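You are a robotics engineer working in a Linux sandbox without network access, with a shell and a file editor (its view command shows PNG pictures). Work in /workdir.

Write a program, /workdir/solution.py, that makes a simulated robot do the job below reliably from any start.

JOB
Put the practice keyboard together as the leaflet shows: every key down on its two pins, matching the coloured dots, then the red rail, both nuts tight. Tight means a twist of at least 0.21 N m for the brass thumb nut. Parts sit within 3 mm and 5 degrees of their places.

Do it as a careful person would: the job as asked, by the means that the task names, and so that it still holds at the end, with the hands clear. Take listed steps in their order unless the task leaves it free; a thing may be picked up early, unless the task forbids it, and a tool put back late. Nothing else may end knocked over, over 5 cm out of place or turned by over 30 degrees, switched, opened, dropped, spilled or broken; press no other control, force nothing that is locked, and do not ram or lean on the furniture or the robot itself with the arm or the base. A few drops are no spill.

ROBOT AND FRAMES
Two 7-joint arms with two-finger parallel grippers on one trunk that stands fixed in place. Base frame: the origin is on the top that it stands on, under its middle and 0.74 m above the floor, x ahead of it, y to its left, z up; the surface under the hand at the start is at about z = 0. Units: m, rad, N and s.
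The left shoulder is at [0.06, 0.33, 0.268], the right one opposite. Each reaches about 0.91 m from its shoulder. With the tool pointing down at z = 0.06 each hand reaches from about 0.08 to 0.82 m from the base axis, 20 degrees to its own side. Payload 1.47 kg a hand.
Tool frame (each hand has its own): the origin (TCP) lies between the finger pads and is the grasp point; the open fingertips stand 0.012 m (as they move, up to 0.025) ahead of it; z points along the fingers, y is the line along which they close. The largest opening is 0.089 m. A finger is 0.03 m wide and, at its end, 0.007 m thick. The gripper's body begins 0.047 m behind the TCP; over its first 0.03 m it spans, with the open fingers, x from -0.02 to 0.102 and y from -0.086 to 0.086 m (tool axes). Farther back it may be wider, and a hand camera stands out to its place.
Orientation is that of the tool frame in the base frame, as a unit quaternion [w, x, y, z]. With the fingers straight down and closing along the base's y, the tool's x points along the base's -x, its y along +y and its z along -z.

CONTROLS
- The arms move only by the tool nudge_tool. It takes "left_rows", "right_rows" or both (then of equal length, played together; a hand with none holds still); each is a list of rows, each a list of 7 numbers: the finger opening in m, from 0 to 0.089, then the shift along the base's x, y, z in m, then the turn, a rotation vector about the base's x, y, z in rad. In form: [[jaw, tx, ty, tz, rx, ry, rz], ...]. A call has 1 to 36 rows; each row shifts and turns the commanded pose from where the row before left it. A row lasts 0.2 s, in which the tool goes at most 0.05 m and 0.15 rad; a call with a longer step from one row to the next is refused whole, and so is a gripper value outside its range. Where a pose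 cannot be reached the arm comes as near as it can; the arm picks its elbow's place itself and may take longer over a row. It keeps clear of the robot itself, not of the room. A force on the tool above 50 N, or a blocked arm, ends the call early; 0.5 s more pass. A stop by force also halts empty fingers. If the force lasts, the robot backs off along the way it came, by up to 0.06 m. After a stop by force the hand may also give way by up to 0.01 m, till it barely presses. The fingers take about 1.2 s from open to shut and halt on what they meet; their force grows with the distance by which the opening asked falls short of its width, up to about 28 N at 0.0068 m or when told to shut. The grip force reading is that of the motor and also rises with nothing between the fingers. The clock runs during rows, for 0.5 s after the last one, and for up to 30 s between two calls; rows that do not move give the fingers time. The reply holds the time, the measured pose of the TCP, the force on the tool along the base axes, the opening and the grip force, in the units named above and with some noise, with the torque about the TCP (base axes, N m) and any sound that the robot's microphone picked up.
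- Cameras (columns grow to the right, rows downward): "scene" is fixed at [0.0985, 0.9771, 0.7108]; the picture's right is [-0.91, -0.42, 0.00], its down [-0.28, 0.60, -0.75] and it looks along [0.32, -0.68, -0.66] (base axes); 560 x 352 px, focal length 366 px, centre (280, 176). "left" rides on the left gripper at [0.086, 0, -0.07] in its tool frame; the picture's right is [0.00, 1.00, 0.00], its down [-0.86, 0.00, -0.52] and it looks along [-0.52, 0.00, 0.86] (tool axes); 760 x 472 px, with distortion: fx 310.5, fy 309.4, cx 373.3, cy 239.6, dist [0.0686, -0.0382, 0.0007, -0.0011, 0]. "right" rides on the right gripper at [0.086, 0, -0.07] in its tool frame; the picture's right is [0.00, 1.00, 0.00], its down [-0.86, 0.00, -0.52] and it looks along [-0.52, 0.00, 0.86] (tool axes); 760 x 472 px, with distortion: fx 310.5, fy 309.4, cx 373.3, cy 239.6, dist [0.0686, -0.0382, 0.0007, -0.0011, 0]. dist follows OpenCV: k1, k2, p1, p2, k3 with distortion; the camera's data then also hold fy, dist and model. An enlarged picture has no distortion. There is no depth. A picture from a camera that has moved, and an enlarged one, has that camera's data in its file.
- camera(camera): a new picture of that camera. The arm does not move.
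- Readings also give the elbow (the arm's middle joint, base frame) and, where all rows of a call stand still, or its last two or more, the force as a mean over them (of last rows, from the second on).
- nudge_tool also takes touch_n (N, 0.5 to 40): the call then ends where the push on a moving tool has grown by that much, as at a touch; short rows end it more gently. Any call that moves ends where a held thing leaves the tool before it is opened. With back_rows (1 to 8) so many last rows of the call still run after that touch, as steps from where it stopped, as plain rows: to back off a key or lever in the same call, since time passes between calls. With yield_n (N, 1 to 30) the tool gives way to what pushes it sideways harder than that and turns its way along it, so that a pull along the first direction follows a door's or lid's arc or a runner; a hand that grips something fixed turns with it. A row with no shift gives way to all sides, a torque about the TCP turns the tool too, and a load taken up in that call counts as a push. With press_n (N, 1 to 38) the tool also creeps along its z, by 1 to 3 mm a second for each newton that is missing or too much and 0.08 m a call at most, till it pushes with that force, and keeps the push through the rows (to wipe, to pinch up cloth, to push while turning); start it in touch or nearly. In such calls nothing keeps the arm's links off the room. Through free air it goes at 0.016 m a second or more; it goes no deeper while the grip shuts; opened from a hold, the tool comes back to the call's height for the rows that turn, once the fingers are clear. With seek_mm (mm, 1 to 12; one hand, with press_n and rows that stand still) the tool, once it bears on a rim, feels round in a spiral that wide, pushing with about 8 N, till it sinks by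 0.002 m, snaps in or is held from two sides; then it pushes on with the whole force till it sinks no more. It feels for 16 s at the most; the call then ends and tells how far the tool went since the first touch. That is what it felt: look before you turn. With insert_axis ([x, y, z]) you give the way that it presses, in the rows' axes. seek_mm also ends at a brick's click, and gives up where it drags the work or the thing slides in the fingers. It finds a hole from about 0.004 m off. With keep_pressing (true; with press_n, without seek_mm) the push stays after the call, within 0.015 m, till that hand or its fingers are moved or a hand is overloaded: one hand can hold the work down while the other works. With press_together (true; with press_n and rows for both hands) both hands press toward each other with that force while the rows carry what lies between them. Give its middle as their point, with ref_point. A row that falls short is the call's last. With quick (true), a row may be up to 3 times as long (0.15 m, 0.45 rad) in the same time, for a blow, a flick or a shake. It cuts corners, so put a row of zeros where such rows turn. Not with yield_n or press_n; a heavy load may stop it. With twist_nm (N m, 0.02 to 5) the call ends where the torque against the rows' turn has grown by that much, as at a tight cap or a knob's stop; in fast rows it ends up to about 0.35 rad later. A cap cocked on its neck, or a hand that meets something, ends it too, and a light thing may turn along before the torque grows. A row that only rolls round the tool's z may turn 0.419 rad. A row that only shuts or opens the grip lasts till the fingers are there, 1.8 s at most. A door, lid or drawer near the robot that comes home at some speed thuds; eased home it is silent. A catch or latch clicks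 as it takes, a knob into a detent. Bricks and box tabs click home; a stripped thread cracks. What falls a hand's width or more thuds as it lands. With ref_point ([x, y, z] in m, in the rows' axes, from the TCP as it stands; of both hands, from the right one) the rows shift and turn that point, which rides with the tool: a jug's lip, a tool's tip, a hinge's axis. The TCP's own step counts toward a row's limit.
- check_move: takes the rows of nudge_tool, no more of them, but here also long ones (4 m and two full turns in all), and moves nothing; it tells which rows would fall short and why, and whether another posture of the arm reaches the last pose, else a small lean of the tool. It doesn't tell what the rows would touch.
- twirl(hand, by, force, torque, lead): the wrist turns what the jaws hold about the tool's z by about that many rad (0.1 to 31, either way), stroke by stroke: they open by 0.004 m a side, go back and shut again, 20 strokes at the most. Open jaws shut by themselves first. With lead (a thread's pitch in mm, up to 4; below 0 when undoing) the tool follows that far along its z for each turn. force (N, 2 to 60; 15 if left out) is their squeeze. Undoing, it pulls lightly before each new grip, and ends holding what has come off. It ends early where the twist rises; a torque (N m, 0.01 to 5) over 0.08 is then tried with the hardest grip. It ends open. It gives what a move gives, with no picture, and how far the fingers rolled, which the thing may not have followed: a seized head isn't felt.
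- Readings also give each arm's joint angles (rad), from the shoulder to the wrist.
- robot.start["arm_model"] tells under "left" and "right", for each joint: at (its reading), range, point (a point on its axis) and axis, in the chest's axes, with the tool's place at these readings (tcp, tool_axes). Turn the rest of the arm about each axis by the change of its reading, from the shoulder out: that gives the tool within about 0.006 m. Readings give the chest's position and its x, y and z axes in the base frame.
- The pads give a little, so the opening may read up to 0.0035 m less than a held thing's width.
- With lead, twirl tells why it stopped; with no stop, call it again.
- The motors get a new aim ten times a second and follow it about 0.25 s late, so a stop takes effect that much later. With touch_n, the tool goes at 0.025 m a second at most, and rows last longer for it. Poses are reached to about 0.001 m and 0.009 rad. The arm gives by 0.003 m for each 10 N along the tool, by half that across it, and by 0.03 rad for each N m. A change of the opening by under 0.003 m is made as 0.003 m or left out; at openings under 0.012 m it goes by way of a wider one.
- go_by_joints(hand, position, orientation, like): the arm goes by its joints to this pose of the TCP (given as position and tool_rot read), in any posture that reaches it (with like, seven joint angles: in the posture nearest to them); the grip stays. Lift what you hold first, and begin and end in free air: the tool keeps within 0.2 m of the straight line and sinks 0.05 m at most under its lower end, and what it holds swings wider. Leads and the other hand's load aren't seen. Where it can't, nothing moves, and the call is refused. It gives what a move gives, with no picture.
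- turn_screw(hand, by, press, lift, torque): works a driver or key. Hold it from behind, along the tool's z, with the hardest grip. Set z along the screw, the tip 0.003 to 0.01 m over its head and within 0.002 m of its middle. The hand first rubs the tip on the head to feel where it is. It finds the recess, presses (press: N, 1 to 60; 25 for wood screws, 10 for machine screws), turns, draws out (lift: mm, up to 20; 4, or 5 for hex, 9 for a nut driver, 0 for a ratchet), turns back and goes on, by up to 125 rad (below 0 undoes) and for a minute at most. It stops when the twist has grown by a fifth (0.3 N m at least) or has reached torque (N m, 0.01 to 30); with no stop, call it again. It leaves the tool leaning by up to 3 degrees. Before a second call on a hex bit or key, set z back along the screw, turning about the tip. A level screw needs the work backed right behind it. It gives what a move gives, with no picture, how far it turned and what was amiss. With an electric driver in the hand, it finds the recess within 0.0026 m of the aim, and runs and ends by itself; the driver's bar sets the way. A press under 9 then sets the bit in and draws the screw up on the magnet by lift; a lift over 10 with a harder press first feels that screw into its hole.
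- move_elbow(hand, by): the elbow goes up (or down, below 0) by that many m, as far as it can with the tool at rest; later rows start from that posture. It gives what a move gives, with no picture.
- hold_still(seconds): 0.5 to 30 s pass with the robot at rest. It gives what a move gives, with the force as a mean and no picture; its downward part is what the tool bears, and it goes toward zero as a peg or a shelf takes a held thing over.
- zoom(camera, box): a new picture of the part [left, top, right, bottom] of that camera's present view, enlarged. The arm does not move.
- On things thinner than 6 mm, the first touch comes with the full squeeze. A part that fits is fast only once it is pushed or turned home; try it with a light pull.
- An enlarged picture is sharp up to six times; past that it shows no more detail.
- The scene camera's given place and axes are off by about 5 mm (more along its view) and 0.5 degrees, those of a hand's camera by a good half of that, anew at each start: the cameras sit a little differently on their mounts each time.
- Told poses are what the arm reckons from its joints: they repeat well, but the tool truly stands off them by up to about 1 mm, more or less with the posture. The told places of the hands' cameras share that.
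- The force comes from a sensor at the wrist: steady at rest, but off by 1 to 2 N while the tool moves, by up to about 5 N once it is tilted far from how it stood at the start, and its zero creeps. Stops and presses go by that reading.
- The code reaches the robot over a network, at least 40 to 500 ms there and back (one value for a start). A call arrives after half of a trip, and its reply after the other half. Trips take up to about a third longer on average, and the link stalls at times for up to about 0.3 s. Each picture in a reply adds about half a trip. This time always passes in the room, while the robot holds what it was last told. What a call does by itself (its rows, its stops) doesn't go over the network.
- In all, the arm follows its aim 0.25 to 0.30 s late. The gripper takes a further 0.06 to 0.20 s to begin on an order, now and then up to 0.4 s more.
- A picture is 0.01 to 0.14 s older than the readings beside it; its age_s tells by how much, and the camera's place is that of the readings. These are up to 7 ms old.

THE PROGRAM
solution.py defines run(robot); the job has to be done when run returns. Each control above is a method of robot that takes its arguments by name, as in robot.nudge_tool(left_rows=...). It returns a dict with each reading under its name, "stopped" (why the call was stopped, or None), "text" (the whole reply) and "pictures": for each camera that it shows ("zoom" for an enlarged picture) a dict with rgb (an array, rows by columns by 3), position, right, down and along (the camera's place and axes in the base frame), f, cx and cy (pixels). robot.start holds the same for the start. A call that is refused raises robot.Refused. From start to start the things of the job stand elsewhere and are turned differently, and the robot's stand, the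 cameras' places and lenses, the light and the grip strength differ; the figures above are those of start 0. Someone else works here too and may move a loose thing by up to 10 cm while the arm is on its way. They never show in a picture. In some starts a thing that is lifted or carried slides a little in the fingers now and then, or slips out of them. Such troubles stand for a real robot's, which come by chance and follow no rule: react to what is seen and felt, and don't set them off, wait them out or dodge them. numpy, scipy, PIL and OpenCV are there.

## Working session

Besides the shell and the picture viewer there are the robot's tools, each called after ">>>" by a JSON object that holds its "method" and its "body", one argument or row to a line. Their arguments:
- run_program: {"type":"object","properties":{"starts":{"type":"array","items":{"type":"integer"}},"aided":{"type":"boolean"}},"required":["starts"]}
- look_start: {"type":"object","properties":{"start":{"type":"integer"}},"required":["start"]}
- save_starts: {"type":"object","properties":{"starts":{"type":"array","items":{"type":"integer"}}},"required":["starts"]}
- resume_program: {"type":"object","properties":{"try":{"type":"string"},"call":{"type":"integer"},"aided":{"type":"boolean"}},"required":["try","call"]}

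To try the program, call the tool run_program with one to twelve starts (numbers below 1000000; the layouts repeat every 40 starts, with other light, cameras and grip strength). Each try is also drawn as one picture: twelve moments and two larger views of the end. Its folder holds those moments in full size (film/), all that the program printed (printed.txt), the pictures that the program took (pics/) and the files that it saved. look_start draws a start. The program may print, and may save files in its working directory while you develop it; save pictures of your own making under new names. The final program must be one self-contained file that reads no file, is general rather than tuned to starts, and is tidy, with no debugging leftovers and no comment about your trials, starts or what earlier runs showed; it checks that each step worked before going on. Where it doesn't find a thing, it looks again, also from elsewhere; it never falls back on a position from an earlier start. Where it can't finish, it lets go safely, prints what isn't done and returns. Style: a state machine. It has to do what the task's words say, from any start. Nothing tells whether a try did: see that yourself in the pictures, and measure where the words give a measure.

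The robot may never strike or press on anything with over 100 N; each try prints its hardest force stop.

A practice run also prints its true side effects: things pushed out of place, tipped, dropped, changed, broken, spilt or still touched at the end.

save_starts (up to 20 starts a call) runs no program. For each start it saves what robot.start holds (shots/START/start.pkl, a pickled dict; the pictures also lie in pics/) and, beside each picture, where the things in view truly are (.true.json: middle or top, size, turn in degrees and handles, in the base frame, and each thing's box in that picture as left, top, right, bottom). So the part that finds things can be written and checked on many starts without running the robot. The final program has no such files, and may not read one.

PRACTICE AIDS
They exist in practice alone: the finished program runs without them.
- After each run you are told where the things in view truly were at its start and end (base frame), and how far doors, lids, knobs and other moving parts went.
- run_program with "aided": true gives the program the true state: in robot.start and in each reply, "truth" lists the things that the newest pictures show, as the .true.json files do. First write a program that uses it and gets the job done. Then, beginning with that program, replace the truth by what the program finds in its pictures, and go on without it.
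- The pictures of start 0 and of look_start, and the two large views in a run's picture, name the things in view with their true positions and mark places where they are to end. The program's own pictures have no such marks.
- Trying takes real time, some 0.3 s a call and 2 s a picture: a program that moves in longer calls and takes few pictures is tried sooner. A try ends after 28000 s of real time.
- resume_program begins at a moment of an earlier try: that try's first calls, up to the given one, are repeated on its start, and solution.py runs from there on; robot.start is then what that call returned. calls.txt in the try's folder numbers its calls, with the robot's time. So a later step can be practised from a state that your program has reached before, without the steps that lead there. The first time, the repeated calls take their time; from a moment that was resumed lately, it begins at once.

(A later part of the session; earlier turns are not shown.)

>>> {"method": "run_program", "body": {
  "starts": [179,180,181,182,183,184,185,186,187,188,189],
  "aided": true
}}

```text
start 179: the program ran to its end; ended at 1418 s after 671 calls; force stops 0; side effects: none; picture: runs/069_start179/film.png
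truly, at the start (base frame, m): key frame middle [0.402, -0.11, 0.042], turned -90.0 degrees; white c key middle [0.412, -0.394, 0.011], turned -90.0 degrees; white d key middle [0.39, 0.13, 0.011], turned -90.0 degrees; white e key middle [0.398, -0.27, 0.011], turned -89.0 degrees; white f key middle [0.39, -0.484, 0.011], turned -90.0 degrees; white g key middle [0.317, 0.05, 0.011], turned 93.0 degrees; white a key middle [0.414, -0.348, 0.011], turned -91.0 degrees; white b key middle [0.358, 0.411, 0.011], turned 75.0 degrees; white top c key middle [0.39, 0.215, 0.011], turned -90.0 degrees; black key middle [0.414, 0.092, 0.017], turned -91.0 degrees; black key middle [0.416, 0.173, 0.017], turned -90.0 degrees; black key middle [0.249, 0.287, 0.017], turned 106.0 degrees; black key middle [0.416, -0.307, 0.017], turned -90.0 degrees; black key middle [0.421, -0.429, 0.017], turned -89.0 degrees; key stop rail middle [0.134, -0.188, 0.007], turned 138.0 degrees; brass thumb nut middle [0.47, -0.545, 0.008], turned 52.0 degrees
truly, at the end (base frame, m): key frame middle [0.402, -0.11, 0.042], turned -90.0 degrees; white c key middle [0.408, -0.028, 0.042], turned -90.0 degrees; white d key middle [0.408, -0.051, 0.042], turned -90.0 degrees; white e key middle [0.408, -0.075, 0.042], turned -90.0 degrees; white f key middle [0.407, -0.098, 0.042], turned -90.0 degrees; white g key middle [0.407, -0.122, 0.042], turned -90.0 degrees; white a key middle [0.407, -0.145, 0.042], turned -90.0 degrees; white b key middle [0.407, -0.169, 0.042], turned -90.0 degrees; white top c key middle [0.408, -0.192, 0.042], turned -90.0 degrees; black key middle [0.433, -0.106, 0.048], turned -90.0 degrees; black key middle [0.433, -0.134, 0.048], turned -90.0 degrees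; black key middle [0.432, -0.16, 0.048], turned -90.0 degrees; black key middle [0.433, -0.037, 0.048], turned -90.0 degrees; black key middle [0.433, -0.066, 0.048], turned -90.0 degrees; key stop rail middle [0.482, -0.111, 0.064], turned -90.0 degrees; brass thumb nut middle [0.482, -0.214, 0.079], turned -64.0 degrees
fitted 16 {'orie': 1, 'cali': 1, 'surv': 1, 'choo': 18, 'loca': 17, 'gras': 17, 'carr': 18, 'lowe': 18, 'rele': 16, 'insp': 16, 'shif': 1, 'spin': 2, 'tigh': 2, 'fini': 1} grip 28.7 real 1817 cpu 79

start 180: the program ran to its end; ended at 1520 s after 692 calls; force stops 0; side effects: none; picture: runs/069_start180/film.png
truly, at the start (base frame, m): key frame middle [0.397, 0.094, 0.042], turned -87.0 degrees; white c key middle [0.372, -0.196, 0.011], turned -90.0 degrees; white d key middle [0.39, 0.33, 0.011], turned -90.0 degrees; white e key middle [0.461, -0.064, 0.011], turned -88.0 degrees; white f key middle [0.39, -0.321, 0.011], turned 94.0 degrees; white g key middle [0.39, 0.244, 0.011], turned -90.0 degrees; white a key middle [0.33, -0.148, 0.011], turned -89.0 degrees; white b key middle [0.239, 0.564, 0.011], turned 77.0 degrees; white top c key middle [0.377, 0.415, 0.011], turned -91.0 degrees; black key middle [0.417, 0.287, 0.017], turned -87.0 degrees; black key middle [0.387, 0.367, 0.017], turned -91.0 degrees; black key middle [0.422, 0.48, 0.017], turned -87.0 degrees; black key middle [0.383, -0.108, 0.017], turned -87.0 degrees; black key middle [0.438, -0.244, 0.017], turned -95.0 degrees; key stop rail middle [0.209, 0.093, 0.007], turned -91.0 degrees; brass thumb nut middle [0.161, 0.244, 0.008], turned -15.0 degrees
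truly, at the end (base frame, m): key frame middle [0.397, 0.094, 0.042], turned -87.0 degrees; white c key middle [0.398, 0.176, 0.042], turned -87.0 degrees; white d key middle [0.4, 0.153, 0.042], turned -87.0 degrees; white e key middle [0.401, 0.13, 0.042], turned -87.0 degrees; white f key middle [0.402, 0.106, 0.042], turned -87.0 degrees; white g key middle [0.404, 0.083, 0.042], turned -87.0 degrees; white a key middle [0.404, 0.059, 0.042], turned -87.0 degrees; white b key middle [0.406, 0.036, 0.042], turned -87.0 degrees; white top c key middle [0.407, 0.013, 0.042], turned -87.0 degrees; black key middle [0.424, 0.168, 0.048], turned -87.0 degrees; black key middle [0.425, 0.14, 0.048], turned -87.0 degrees; black key middle [0.428, 0.099, 0.048], turned -87.0 degrees; black key middle [0.429, 0.072, 0.048], turned -87.0 degrees; black key middle [0.43, 0.045, 0.048], turned -87.0 degrees; key stop rail middle [0.477, 0.099, 0.064], turned -87.0 degrees; brass thumb nut middle [0.482, -0.006, 0.079], turned -155.0 degrees
fitted 16 {'orie': 1, 'cali': 1, 'surv': 1, 'choo': 22, 'loca': 21, 'gras': 20, 'carr': 16, 'lowe': 16, 'rele': 16, 'insp': 16, 'shif': 3, 'spin': 2, 'tigh': 2, 'fini': 1} grip 28.6 real 1880 cpu 95

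start 181: the program ran to its end; ended at 1536 s after 661 calls; force stops 0; side effects: none; picture: runs/069_start181/film.png
truly, at the start (base frame, m): key frame middle [0.4, 0.19, 0.042], turned -91.0 degrees; white c key middle [0.403, -0.093, 0.011], turned -91.0 degrees; white d key middle [0.391, 0.434, 0.011], turned -91.0 degrees; white e key middle [0.42, 0.037, 0.011], turned -87.0 degrees; white f key middle [0.193, -0.18, 0.011], turned -88.0 degrees; white g key middle [0.318, 0.346, 0.011], turned -86.0 degrees; white a key middle [0.432, -0.047, 0.011], turned -90.0 degrees; white b key middle [0.236, 0.685, 0.011], turned -56.0 degrees; white top c key middle [0.39, 0.515, 0.011], turned -90.0 degrees; black key middle [0.416, 0.387, 0.017], turned -90.0 degrees; black key middle [0.416, 0.473, 0.017], turned -90.0 degrees; black key middle [0.415, 0.564, 0.017], turned -93.0 degrees; black key middle [0.401, -0.008, 0.017], turned -89.0 degrees; black key middle [0.436, -0.131, 0.017], turned -92.0 degrees; key stop rail middle [0.209, 0.19, 0.007], turned -87.0 degrees; brass thumb nut middle [0.185, 0.41, 0.008], turned 169.0 degrees
truly, at the end (base frame, m): key frame middle [0.401, 0.19, 0.042], turned -91.0 degrees; white c key middle [0.408, 0.272, 0.042], turned -91.0 degrees; white d key middle [0.407, 0.249, 0.042], turned -91.0 degrees; white e key middle [0.407, 0.225, 0.042], turned -91.0 degrees; white f key middle [0.406, 0.202, 0.042], turned -91.0 degrees; white g key middle [0.406, 0.178, 0.042], turned -91.0 degrees; white a key middle [0.406, 0.155, 0.042], turned -91.0 degrees; white b key middle [0.406, 0.131, 0.042], turned -91.0 degrees; white top c key middle [0.405, 0.108, 0.042], turned -91.0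 degrees; black key middle [0.432, 0.263, 0.048], turned -91.0 degrees; black key middle [0.432, 0.234, 0.048], turned -91.0 degrees; black key middle [0.431, 0.193, 0.048], turned -91.0 degrees; black key middle [0.43, 0.166, 0.048], turned -91.0 degrees; black key middle [0.43, 0.139, 0.048], turned -91.0 degrees; key stop rail middle [0.481, 0.19, 0.064], turned -91.0 degrees; brass thumb nut middle [0.479, 0.085, 0.079], turned 115.0 degrees
fitted 16 {'orie': 1, 'cali': 1, 'surv': 1, 'choo': 18, 'loca': 17, 'gras': 17, 'carr': 17, 'lowe': 17, 'rele': 16, 'insp': 16, 'spin': 2, 'tigh': 2, 'shif': 1, 'fini': 1} grip 21.9 real 1919 cpu 79

start 182: the program ran to its end; ended at 1530 s after 637 calls; force stops 0; side effects: none; picture: runs/069_start182/film.png
truly, at the start (base frame, m): key frame middle [0.421, -0.064, 0.042], turned -92.0 degrees; white c key middle [0.414, -0.344, 0.011], turned -89.0 degrees; white d key middle [0.39, 0.18, 0.011], turned -90.0 degrees; white e key middle [0.39, -0.214, 0.011], turned -90.0 degrees; white f key middle [0.429, -0.483, 0.011], turned -95.0 degrees; white g key middle [0.39, 0.094, 0.011], turned -90.0 degrees; white a key middle [0.402, -0.3, 0.011], turned -92.0 degrees; white b key middle [0.319, 0.335, 0.011], turned 86.0 degrees; white top c key middle [0.39, 0.263, 0.011], turned -91.0 degrees; black key middle [0.393, 0.139, 0.017], turned -93.0 degrees; black key middle [0.411, 0.222, 0.017], turned -88.0 degrees; black key middle [0.22, 0.402, 0.017], turned -93.0 degrees; black key middle [0.423, -0.259, 0.017], turned -91.0 degrees; black key middle [0.418, -0.412, 0.017], turned -80.0 degrees; key stop rail middle [0.19, -0.092, 0.007], turned -88.0 degrees; brass thumb nut middle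 [0.221, 0.165, 0.008], turned 163.0 degrees
truly, at the end (base frame, m): key frame middle [0.421, -0.064, 0.042], turned -92.0 degrees; white c key middle [0.43, 0.018, 0.042], turned -92.0 degrees; white d key middle [0.428, -0.006, 0.042], turned -92.0 degrees; white e key middle [0.427, -0.029, 0.042], turned -92.0 degrees; white f key middle [0.427, -0.053, 0.042], turned -92.0 degrees; white g key middle [0.427, -0.076, 0.042], turned -92.0 degrees; white a key middle [0.424, -0.1, 0.042], turned -92.0 degrees; white b key middle [0.425, -0.123, 0.042], turned -92.0 degrees; white top c key middle [0.424, -0.147, 0.042], turned -92.0 degrees; black key middle [0.454, 0.007, 0.048], turned -92.0 degrees; black key middle [0.451, -0.088, 0.048], turned -92.0 degrees; black key middle [0.451, -0.116, 0.048], turned -92.0 degrees; black key middle [0.454, -0.021, 0.048], turned -92.0 degrees; black key middle [0.453, -0.062, 0.048], turned -92.0 degrees; key stop rail middle [0.5, -0.068, 0.064], turned -92.0 degrees; brass thumb nut middle [0.505, 0.037, 0.079], turned 129.0 degrees
fitted 16 {'orie': 1, 'cali': 1, 'surv': 1, 'choo': 18, 'loca': 17, 'gras': 17, 'carr': 17, 'lowe': 17, 'rele': 16, 'insp': 16, 'spin': 2, 'tigh': 2, 'shif': 1, 'fini': 1} grip 28.6 real 1912 cpu 82

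start 183: the program ran to its end; ended at 1475 s after 698 calls; force stops 0; side effects: none; picture: runs/069_start183/film.png
truly, at the start (base frame, m): key frame middle [0.43, -0.007, 0.042], turned -90.0 degrees; white c key middle [0.383, -0.299, 0.011], turned -91.0 degrees; white d key middle [0.38, 0.231, 0.011], turned -94.0 degrees; white e key middle [0.426, -0.153, 0.011], turned -92.0 degrees; white f key middle [0.345, -0.445, 0.011], turned -91.0 degrees; white g key middle [0.39, 0.142, 0.011], turned -91.0 degrees; white a key middle [0.446, -0.249, 0.011], turned -91.0 degrees; white b key middle [0.317, 0.397, 0.011], turned -85.0 degrees; white top c key middle [0.183, 0.204, 0.011], turned 7.0 degrees; black key middle [0.416, 0.187, 0.017], turned -90.0 degrees; black key middle [0.416, 0.273, 0.017], turned -90.0 degrees; black key middle [0.314, 0.496, 0.017], turned -98.0 degrees; black key middle [0.433, -0.207, 0.017], turned -94.0 degrees; black key middle [0.416, -0.382, 0.017], turned -83.0 degrees; key stop rail middle [0.139, -0.144, 0.007], turned -75.0 degrees; brass thumb nut middle [0.421, 0.333, 0.008], turned 44.0 degrees
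truly, at the end (base frame, m): key frame middle [0.43, -0.007, 0.042], turned -90.0 degrees; white c key middle [0.436, 0.075, 0.042], turned -90.0 degrees; white d key middle [0.436, 0.052, 0.042], turned -90.0 degrees; white e key middle [0.435, 0.028, 0.042], turned -90.0 degrees; white f key middle [0.435, 0.005, 0.042], turned -90.0 degrees; white g key middle [0.436, -0.019, 0.042], turned -90.0 degrees; white a key middle [0.436, -0.043, 0.042], turned -90.0 degrees; white b key middle [0.435, -0.066, 0.042], turned -90.0 degrees; white top c key middle [0.436, -0.089, 0.042], turned -90.0 degrees; black key middle [0.461, 0.065, 0.048], turned -90.0 degrees; black key middle [0.461, 0.037, 0.048], turned -90.0 degrees; black key middle [0.461, -0.057, 0.048], turned -90.0 degrees; black key middle [0.461, -0.004, 0.048], turned -90.0 degrees; black key middle [0.461, -0.031, 0.048], turned -90.0 degrees; key stop rail middle [0.51, -0.007, 0.064], turned 90.0 degrees; brass thumb nut middle [0.51, 0.097, 0.079], turned 7.0 degrees
fitted 16 {'orie': 1, 'cali': 1, 'surv': 1, 'choo': 19, 'loca': 18, 'gras': 18, 'carr': 16, 'lowe': 16, 'rele': 16, 'insp': 16, 'shif': 2, 'spin': 2, 'tigh': 2, 'fini': 1} grip 28.8 real 1851 cpu 81

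start 184: the program ran to its end; ended at 1372 s after 672 calls; force stops 0; side effects: none; picture: runs/069_start184/film.png
truly, at the start (base frame, m): key frame middle [0.419, 0.086, 0.042], turned -89.0 degrees; white c key middle [0.409, -0.211, 0.011], turned -90.0 degrees; white d key middle [0.339, 0.33, 0.011], turned -93.0 degrees; white e key middle [0.348, -0.068, 0.011], turned -90.0 degrees; white f key middle [0.478, -0.366, 0.011], turned 104.0 degrees; white g key middle [0.386, 0.244, 0.011], turned -87.0 degrees; white a key middle [0.482, -0.154, 0.011], turned -90.0 degrees; white b key middle [0.332, 0.495, 0.011], turned -87.0 degrees; white top c key middle [0.331, 0.416, 0.011], turned -92.0 degrees; black key middle [0.416, 0.287, 0.017], turned -90.0 degrees; black key middle [0.416, 0.373, 0.017], turned -90.0 degrees; black key middle [0.382, 0.587, 0.017], turned 104.0 degrees; black key middle [0.436, -0.103, 0.017], turned 88.0 degrees; black key middle [0.402, -0.301, 0.017], turned -90.0 degrees; key stop rail middle [0.156, 0.119, 0.007], turned 91.0 degrees; brass thumb nut middle [0.21, 0.267, 0.008], turned 101.0 degrees
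truly, at the end (base frame, m): key frame middle [0.419, 0.086, 0.042], turned -89.0 degrees; white c key middle [0.423, 0.169, 0.042], turned -89.0 degrees; white d key middle [0.423, 0.145, 0.042], turned -89.0 degrees; white e key middle [0.424, 0.122, 0.042], turned -89.0 degrees; white f key middle [0.425, 0.098, 0.042], turned -89.0 degrees; white g key middle [0.425, 0.075, 0.042], turned -89.0 degrees; white a key middle [0.425, 0.051, 0.042], turned -89.0 degrees; white b key middle [0.426, 0.027, 0.042], turned -89.0 degrees; white top c key middle [0.426, 0.004, 0.042], turned -89.0 degrees; black key middle [0.448, 0.16, 0.048], turned -89.0 degrees; black key middle [0.449, 0.131, 0.048], turned -89.0 degrees; black key middle [0.448, 0.09, 0.048], turned -89.0 degrees; black key middle [0.45, 0.037, 0.048], turned -89.0 degrees; black key middle [0.45, 0.063, 0.048], turned -89.0 degrees; key stop rail middle [0.499, 0.088, 0.064], turned 91.0 degrees; brass thumb nut middle [0.497, 0.191, 0.079], turned 155.0 degrees
fitted 16 {'orie': 1, 'cali': 1, 'surv': 1, 'choo': 19, 'loca': 18, 'gras': 17, 'carr': 16, 'lowe': 16, 'rele': 16, 'insp': 16, 'spin': 3, 'tigh': 3, 'shif': 1, 'fini': 1} grip 28.7 real 1740 cpu 83

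start 185: the program ran to its end; ended at 1423 s after 711 calls; force stops 0; side effects: none; picture: runs/069_start185/film.png
truly, at the start (base frame, m): key frame middle [0.398, -0.113, 0.042], turned -91.0 degrees; white c key middle [0.511, -0.353, 0.011], turned -90.0 degrees; white d key middle [0.39, 0.13, 0.011], turned -90.0 degrees; white e key middle [0.456, -0.264, 0.011], turned -94.0 degrees; white f key middle [0.404, -0.487, 0.011], turned -96.0 degrees; white g key middle [0.1, 0.12, 0.011], turned -111.0 degrees; white a key middle [0.322, -0.573, 0.011], turned -78.0 degrees; white b key middle [0.322, 0.362, 0.011], turned 74.0 degrees; white top c key middle [0.375, 0.213, 0.011], turned -92.0 degrees; black key middle [0.412, 0.064, 0.017], turned 82.0 degrees; black key middle [0.409, 0.167, 0.017], turned -92.0 degrees; black key middle [0.401, 0.264, 0.017], turned -88.0 degrees; black key middle [0.393, -0.318, 0.017], turned -91.0 degrees; black key middle [0.434, -0.405, 0.017], turned -97.0 degrees; key stop rail middle [0.202, -0.113, 0.007], turned -95.0 degrees; brass thumb nut middle [0.129, 0.018, 0.008], turned 48.0 degrees
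truly, at the end (base frame, m): key frame middle [0.399, -0.113, 0.042], turned -91.0 degrees; white c key middle [0.405, -0.031, 0.042], turned -91.0 degrees; white d key middle [0.405, -0.054, 0.042], turned -91.0 degrees; white e key middle [0.405, -0.078, 0.042], turned -91.0 degrees; white f key middle [0.404, -0.101, 0.042], turned -91.0 degrees; white g key middle [0.404, -0.125, 0.042], turned -91.0 degrees; white a key middle [0.403, -0.148, 0.042], turned -91.0 degrees; white b key middle [0.403, -0.172, 0.042], turned -91.0 degrees; white top c key middle [0.403, -0.195, 0.042], turned -91.0 degrees; black key middle [0.429, -0.137, 0.048], turned -91.0 degrees; black key middle [0.429, -0.11, 0.048], turned -91.0 degrees; black key middle [0.428, -0.164, 0.048], turned -91.0 degrees; black key middle [0.431, -0.04, 0.048], turned -91.0 degrees; black key middle [0.43, -0.069, 0.048], turned -91.0 degrees; brass thumb nut middle [0.48, -0.01, 0.079], turned -10.0 degrees; brass thumb nut middle [0.477, -0.218, 0.079], turned -44.0 degrees
fitted 16 {'orie': 1, 'cali': 1, 'surv': 1, 'choo': 21, 'loca': 20, 'gras': 20, 'carr': 17, 'lowe': 16, 'rele': 16, 'insp': 16, 'reco': 1, 'shif': 2, 'spin': 3, 'tigh': 3, 'fini': 1} grip 28.7 real 1822 cpu 105

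start 186: the program ran to its end; ended at 1832 s after 741 calls; force stops 0; side effects: none; picture: runs/069_start186/film.png
truly, at the start (base frame, m): key frame middle [0.373, 0.042, 0.042], turned -95.0 degrees; white c key middle [0.408, -0.249, 0.011], turned -87.0 degrees; white d key middle [0.34, 0.28, 0.011], turned -90.0 degrees; white e key middle [0.338, -0.121, 0.011], turned -89.0 degrees; white f key middle [0.332, -0.409, 0.011], turned -78.0 degrees; white g key middle [0.34, 0.194, 0.011], turned -90.0 degrees; white a key middle [0.353, -0.197, 0.011], turned -89.0 degrees; white b key middle [0.339, 0.456, 0.011], turned -97.0 degrees; white top c key middle [0.341, 0.392, 0.011], turned -90.0 degrees; black key middle [0.349, 0.23, 0.017], turned -89.0 degrees; black key middle [0.362, 0.357, 0.017], turned -89.0 degrees; black key middle [0.17, 0.284, 0.017], turned -176.0 degrees; black key middle [0.365, -0.157, 0.017], turned -90.0 degrees; black key middle [0.313, -0.32, 0.017], turned -78.0 degrees; key stop rail middle [0.13, -0.032, 0.007], turned -109.0 degrees; brass thumb nut middle [0.048, 0.149, 0.008], turned -12.0 degrees
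truly, at the end (base frame, m): key frame middle [0.373, 0.042, 0.042], turned -95.0 degrees; white c key middle [0.386, 0.124, 0.042], turned -95.0 degrees; white d key middle [0.383, 0.101, 0.042], turned -95.0 degrees; white e key middle [0.381, 0.077, 0.042], turned -95.0 degrees; white f key middle [0.379, 0.053, 0.042], turned -95.0 degrees; white g key middle [0.377, 0.03, 0.042], turned -95.0 degrees; white a key middle [0.376, 0.007, 0.042], turned -95.0 degrees; white b key middle [0.373, -0.017, 0.042], turned -95.0 degrees; white top c key middle [0.372, -0.04, 0.042], turned -95.0 degrees; black key middle [0.41, 0.112, 0.048], turned -95.0 degrees; black key middle [0.407, 0.085, 0.048], turned -95.0 degrees; black key middle [0.399, -0.01, 0.048], turned -95.0 degrees; black key middle [0.405, 0.043, 0.048], turned -95.0 degrees; black key middle [0.403, 0.017, 0.048], turned -94.0 degrees; key stop rail middle [0.452, 0.036, 0.064], turned -95.0 degrees; brass thumb nut middle [0.461, 0.139, 0.079], turned -67.0 degrees
While fitting black key 5, a part has slipped out of the left hand.
fitted 16 {'orie': 1, 'cali': 1, 'surv': 1, 'choo': 23, 'loca': 18, 'gras': 20, 'carr': 17, 'lowe': 17, 'rele': 16, 'insp': 16, 'shif': 3, 'reco': 1, 'hunt': 2, 'hand': 1, 'spin': 2, 'tigh': 2, 'fini': 1} grip 28.6 real 2073 cpu 115

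start 187: the program ran to its end; ended at 1553 s after 744 calls; force stops 0; side effects: none; picture: runs/069_start187/film.png
truly, at the start (base frame, m): key frame middle [0.445, 0.094, 0.042], turned -88.0 degrees; white c key middle [0.4, -0.19, 0.011], turned -91.0 degrees; white d key middle [0.384, 0.314, 0.011], turned -89.0 degrees; white e key middle [0.401, -0.075, 0.011], turned -80.0 degrees; white f key middle [0.392, -0.277, 0.011], turned -91.0 degrees; white g key middle [0.39, 0.244, 0.011], turned -90.0 degrees; white a key middle [0.382, -0.144, 0.011], turned -88.0 degrees; white b key middle [0.378, 0.541, 0.011], turned 93.0 degrees; white top c key middle [0.39, 0.409, 0.011], turned -89.0 degrees; black key middle [0.404, 0.275, 0.017], turned 89.0 degrees; black key middle [0.405, 0.366, 0.017], turned -93.0 degrees; black key middle [0.377, 0.475, 0.017], turned -101.0 degrees; black key middle [0.364, -0.342, 0.017], turned -87.0 degrees; black key middle [0.415, -0.241, 0.017], turned -90.0 degrees; key stop rail middle [0.17, 0.126, 0.007], turned -83.0 degrees; brass thumb nut middle [0.254, 0.178, 0.008], turned -160.0 degrees
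truly, at the end (base frame, m): key frame middle [0.445, 0.094, 0.042], turned -88.0 degrees; white c key middle [0.447, 0.177, 0.042], turned -88.0 degrees; white d key middle [0.448, 0.153, 0.042], turned -87.0 degrees; white e key middle [0.448, 0.13, 0.042], turned -87.0 degrees; white f key middle [0.451, 0.106, 0.042], turned -87.0 degrees; white g key middle [0.452, 0.082, 0.042], turned -88.0 degrees; white a key middle [0.452, 0.059, 0.042], turned -87.0 degrees; white b key middle [0.453, 0.035, 0.042], turned -87.0 degrees; white top c key middle [0.454, 0.012, 0.042], turned -88.0 degrees; black key middle [0.476, 0.099, 0.048], turned -88.0 degrees; black key middle [0.472, 0.168, 0.048], turned -87.0 degrees; black key middle [0.474, 0.14, 0.048], turned -88.0 degrees; black key middle [0.478, 0.045, 0.048], turned -87.0 degrees; black key middle [0.477, 0.072, 0.048], turned -87.0 degrees; key stop rail middle [0.525, 0.098, 0.064], turned -87.0 degrees; brass thumb nut middle [0.53, -0.006, 0.079], turned -110.0 degrees
While fitting white key B, a part has slipped out of the left hand.
While fitting thumb nut 2, a part has slipped out of the right hand.
fitted 16 {'orie': 1, 'cali': 1, 'surv': 1, 'choo': 26, 'loca': 21, 'gras': 21, 'carr': 19, 'lowe': 17, 'rele': 16, 'insp': 16, 'shif': 2, 'reco': 2, 'hunt': 3, 'spin': 2, 'tigh': 2, 'fini': 1} grip 28.7 real 1981 cpu 117

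start 188: the program ran to its end; ended at 1524 s after 717 calls; force stops 0; side effects: none; picture: runs/069_start188/film.png
truly, at the start (base frame, m): key frame middle [0.44, -0.016, 0.042], turned -92.0 degrees; white c key middle [0.4, -0.298, 0.011], turned -88.0 degrees; white d key middle [0.36, 0.211, 0.011], turned -90.0 degrees; white e key middle [0.39, -0.164, 0.011], turned -90.0 degrees; white f key middle [0.461, -0.403, 0.011], turned 92.0 degrees; white g key middle [0.191, 0.347, 0.011], turned -177.0 degrees; white a key middle [0.39, -0.25, 0.011], turned -90.0 degrees; white b key middle [0.387, 0.404, 0.011], turned -96.0 degrees; white top c key middle [0.385, 0.333, 0.011], turned -94.0 degrees; black key middle [0.33, 0.168, 0.017], turned 86.0 degrees; black key middle [0.416, 0.25, 0.017], turned -91.0 degrees; black key middle [0.405, 0.491, 0.017], turned -96.0 degrees; black key middle [0.42, -0.205, 0.017], turned -95.0 degrees; black key middle [0.401, -0.356, 0.017], turned -86.0 degrees; key stop rail middle [0.176, -0.04, 0.007], turned -84.0 degrees; brass thumb nut middle [0.172, 0.17, 0.008], turned 58.0 degrees
truly, at the end (base frame, m): key frame middle [0.44, -0.016, 0.042], turned -92.0 degrees; white c key middle [0.45, 0.066, 0.042], turned -92.0 degrees; white d key middle [0.448, 0.042, 0.042], turned -92.0 degrees; white e key middle [0.447, 0.019, 0.042], turned -93.0 degrees; white f key middle [0.446, -0.005, 0.042], turned -93.0 degrees; white g key middle [0.445, -0.028, 0.042], turned -92.0 degrees; white a key middle [0.445, -0.052, 0.042], turned -93.0 degrees; white b key middle [0.444, -0.075, 0.042], turned -93.0 degrees; white top c key middle [0.443, -0.099, 0.042], turned -92.0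 degrees; black key middle [0.468, -0.068, 0.048], turned -92.0 degrees; black key middle [0.473, 0.055, 0.048], turned -92.0 degrees; black key middle [0.474, 0.027, 0.048], turned -92.0 degrees; black key middle [0.471, -0.015, 0.048], turned -93.0 degrees; black key middle [0.47, -0.041, 0.048], turned -92.0 degrees; key stop rail middle [0.52, -0.02, 0.064], turned -93.0 degrees; brass thumb nut middle [0.525, 0.084, 0.079], turned 139.0 degrees
fitted 16 {'orie': 1, 'cali': 1, 'surv': 1, 'choo': 23, 'loca': 21, 'gras': 20, 'carr': 17, 'lowe': 17, 'rele': 16, 'insp': 16, 'shif': 3, 'hunt': 1, 'spin': 2, 'tigh': 2, 'fini': 1} grip 28.7 real 1869 cpu 105

start 189: the program ran to its end; ended at 1622 s after 747 calls; force stops 0; side effects: none; picture: runs/069_start189/film.png
truly, at the start (base frame, m): key frame middle [0.346, 0.235, 0.042], turned -91.0 degrees; white c key middle [0.518, -0.197, 0.011], turned 96.0 degrees; white d key middle [0.336, 0.479, 0.011], turned -91.0 degrees; white e key middle [0.326, 0.083, 0.011], turned -90.0 degrees; white f key middle [0.381, -0.128, 0.011], turned -90.0 degrees; white g key middle [0.048, 0.517, 0.011], turned -134.0 degrees; white a key middle [0.425, -0.029, 0.011], turned -99.0 degrees; white b key middle [0.319, 0.681, 0.011], turned -80.0 degrees; white top c key middle [0.34, 0.565, 0.011], turned -90.0 degrees; black key middle [0.367, 0.388, 0.017], turned -86.0 degrees; black key middle [0.366, 0.523, 0.017], turned -90.0 degrees; black key middle [0.313, 0.621, 0.017], turned -90.0 degrees; black key middle [0.337, 0.044, 0.017], turned -89.0 degrees; black key middle [0.347, -0.089, 0.017], turned 87.0 degrees; key stop rail middle [0.151, 0.265, 0.007], turned -88.0 degrees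; brass thumb nut middle [0.101, 0.19, 0.008], turned 163.0 degrees
truly, at the end (base frame, m): key frame middle [0.346, 0.235, 0.042], turned -91.0 degrees; white c key middle [0.353, 0.317, 0.042], turned -91.0 degrees; white d key middle [0.353, 0.294, 0.042], turned -91.0 degrees; white e key middle [0.352, 0.27, 0.042], turned -91.0 degrees; white f key middle [0.352, 0.247, 0.042], turned -91.0 degrees; white g key middle [0.351, 0.223, 0.042], turned -91.0 degrees; white a key middle [0.351, 0.2, 0.042], turned -92.0 degrees; white b key middle [0.349, 0.176, 0.042], turned -91.0 degrees; white top c key middle [0.35, 0.152, 0.042], turned -92.0 degrees; black key middle [0.378, 0.307, 0.048], turned -91.0 degrees; black key middle [0.378, 0.279, 0.048], turned -91.0 degrees; black key middle [0.376, 0.211, 0.048], turned -91.0 degrees; black key middle [0.377, 0.238, 0.048], turned -91.0 degrees; black key middle [0.375, 0.184, 0.048], turned -91.0 degrees; key stop rail middle [0.426, 0.233, 0.064], turned -91.0 degrees; brass thumb nut middle [0.423, 0.129, 0.079], turned 41.0 degrees
fitted 16 {'orie': 1, 'cali': 1, 'surv': 1, 'choo': 23, 'hunt': 2, 'loca': 20, 'gras': 20, 'carr': 17, 'lowe': 17, 'rele': 16, 'insp': 17, 'shif': 4, 'spin': 2, 'tigh': 2, 'fini': 1} grip 28.7 real 2051 cpu 118
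```

```bash
cd /workdir; python3 summ.py 069 | cut -c1-190; grep -h "wring.*False" runs/069_start*/log.txt | sed 's/\[(.*//' | cut -c1-200; grep -h "wring.*True" runs/069_start*/log.txt | sed 's/\[(.*//' | awk '{print $(NF-1),$NF}' | sed 's/[0-9./]*://g' | tr '\n' ';'
```

```text
== 069_start179
   313 lower black key 4 left: held [-0.5 1.3 -0.2 | 0 6 -2] short 21.6 CARRY
== 069_start180
== 069_start181
   93 lower white key E left: held [-0.2 0.4 2.6 | 0 60 4] short 30.0 CARRY
== 069_start182
   261 lower black key 2 right: held [-1.0 1.3 -0.2 | 0 9 -5] short 23.4 CARRY
== 069_start183
== 069_start184
   441 tighten thumb nut 2 left: ! 635 row 4 (left hand): the held thing left the tool [] [ 0.5  -0.02  0.11]
== 069_start185
   425 tighten thumb nut 1 right: ! 540 row 3 (right hand): the held thing left the tool [] [ 0.48 -0.01  0.11]
== 069_start186
   142 lower white key G left: held [0.3 0.5 -0.5 | 0 -5 -0] short 3.9 CARRY
   335 shift black key 5 left: ! 366 row 5 (left hand): the held thing left the tool ['heard: thud'] [0.3  0.05 0.16]
   340 hunt black key 5 left: ? tilted 108 black key [0.185, 0.186, 0.006] 40.0 90
   348 grasp black key 5 left: ! 397  ["left (row 2: the arm would meet the robot's body; short by 0.005 m and 0.0 rad)"] [0.19 0.19 0.08]
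== 069_start187
   205 carry white key B left: ! 244 row 4 (left hand): the held thing left the tool [] [0.33 0.54 0.17]
   301 lower black key 2 left: held [-0.2 1.6 0.8 | 0 -0 -4] short 7.7 CARRY
   454 carry thumb nut 2 right: ! 582 row 4 (right hand): the held thing left the tool ['heard: thud'] [0.25 0.18 0.17]
   458 hunt thumb nut 2 right: ? tilted 137 brass thumb nut [0.148, 0.222, 0.008] -59.0 180
   460 hunt thumb nut 2 right: ? truth nut [0.148, 0.222, 0.008] -59.0 180
== 069_start188
   194 carry white key B left: ! 244  ['left (row 2: joint 1 at its end ; short by 0.011 m and 0.0 rad)'] [ 0.45 -0.05  0.23]
   277 lower black key 2 left: held [0.2 -1.5 -3.3 | 0 -3 0] short 23.7 CARRY
   415 hunt thumb nut 1 left: ? truth nut [0.318, -0.19, 0.008] 105.0 0
== 069_start189
   301 lower black key 3 left: held [0.4 0.5 0.6 | -0 -16 -3] short 19.2 CARRY
   407 inspect red rail left: off [0.38 0.23] -0.9 -0.2 INSPECT
    wring left False 8/5/0.1:-2 16/4/0.0:-2 22/6/0.1:-1 31/10/2.5:-11 32/5/2.8:-9 36/5/2.9:24 36/5/3.4:11 38/5/3.2:9 5/3/2.1:-4 
    wring right False 7/4/0.2:-1 14/5/0.2:0 20/6/0.2:-1 27/6/0.2:-2 32/6/0.2:-1 34/2/1.5:24 38/3/1.8:27 37/6/4.4:11 2/1/2.8:-3 
26 28;28 27;25 32;29 28;30 30;25 25;27 27;25 30;25 25;27 33;31 31;28 31;27 29;24 29;26 31;28 28;31 26;28 29;28 30;30 27;25 29;34 31;
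```

```bash
cd /workdir && diff -r src src_068 && echo same; python3 dev.py && wc -l solution.py && python3 -m py_compile solution.py && grep -n "x_log\|truth\|open(\|pickle\|np.save\|imwrite" solution.py; head -60 solution.py
```

```text
same
2109 solution.py
"""Assembles the practice keyboard: white keys, black keys, stop rail, thumb nuts.

Parts are located by fitting their outlines to the hand cameras' pictures. Each
one is measured again in the fingers, in the same picture as the frame, before
it is lowered on its pins. `Assembly` at the end of the file is the state machine.
"""
import itertools
from collections import Counter
from contextlib import suppress
from dataclasses import dataclass
from enum import Enum, auto
from functools import lru_cache

import cv2
import numpy as np
from scipy import ndimage
from scipy.optimize import least_squares
from scipy.spatial.transform import Rotation

MM = 1e-3


# ---------------------------------------------------------------- poses

def pose(position=(0, 0, 0), yaw=0.0, pitch=0.0, roll=0.0):
    """A 4x4 transform from a position and turns about z, then y, then x."""
    out = np.eye(4)
    out[:3, :3] = Rotation.from_euler("ZYX", [yaw, pitch, roll]).as_matrix()
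    out[:3, 3] = position
    return out


def twists(sixes):
    """4x4 transforms from rows of a shift and a rotation vector."""
    out = np.tile(np.eye(4), (len(sixes), 1, 1))
    out[:, :3, :3] = Rotation.from_rotvec(sixes[:, 3:6]).as_matrix()
    out[:, :3, 3] = sixes[:, :3]
    return out


def twist(six):
    return twists(np.array([six], float))[0]


def inverse(transform):
    out = np.eye(4)
    out[:3, :3] = transform[:3, :3].T
    out[:3, 3] = -transform[:3, :3].T @ transform[:3, 3]
    return out


def apply(transform, points):
    return np.asarray(points, float) @ transform[:3, :3].T + transform[:3, 3]


def heading(transform):
    """The direction of a pose's x axis, seen from above."""
    return float(np.arctan2(transform[1, 0], transform[0, 0]))
```

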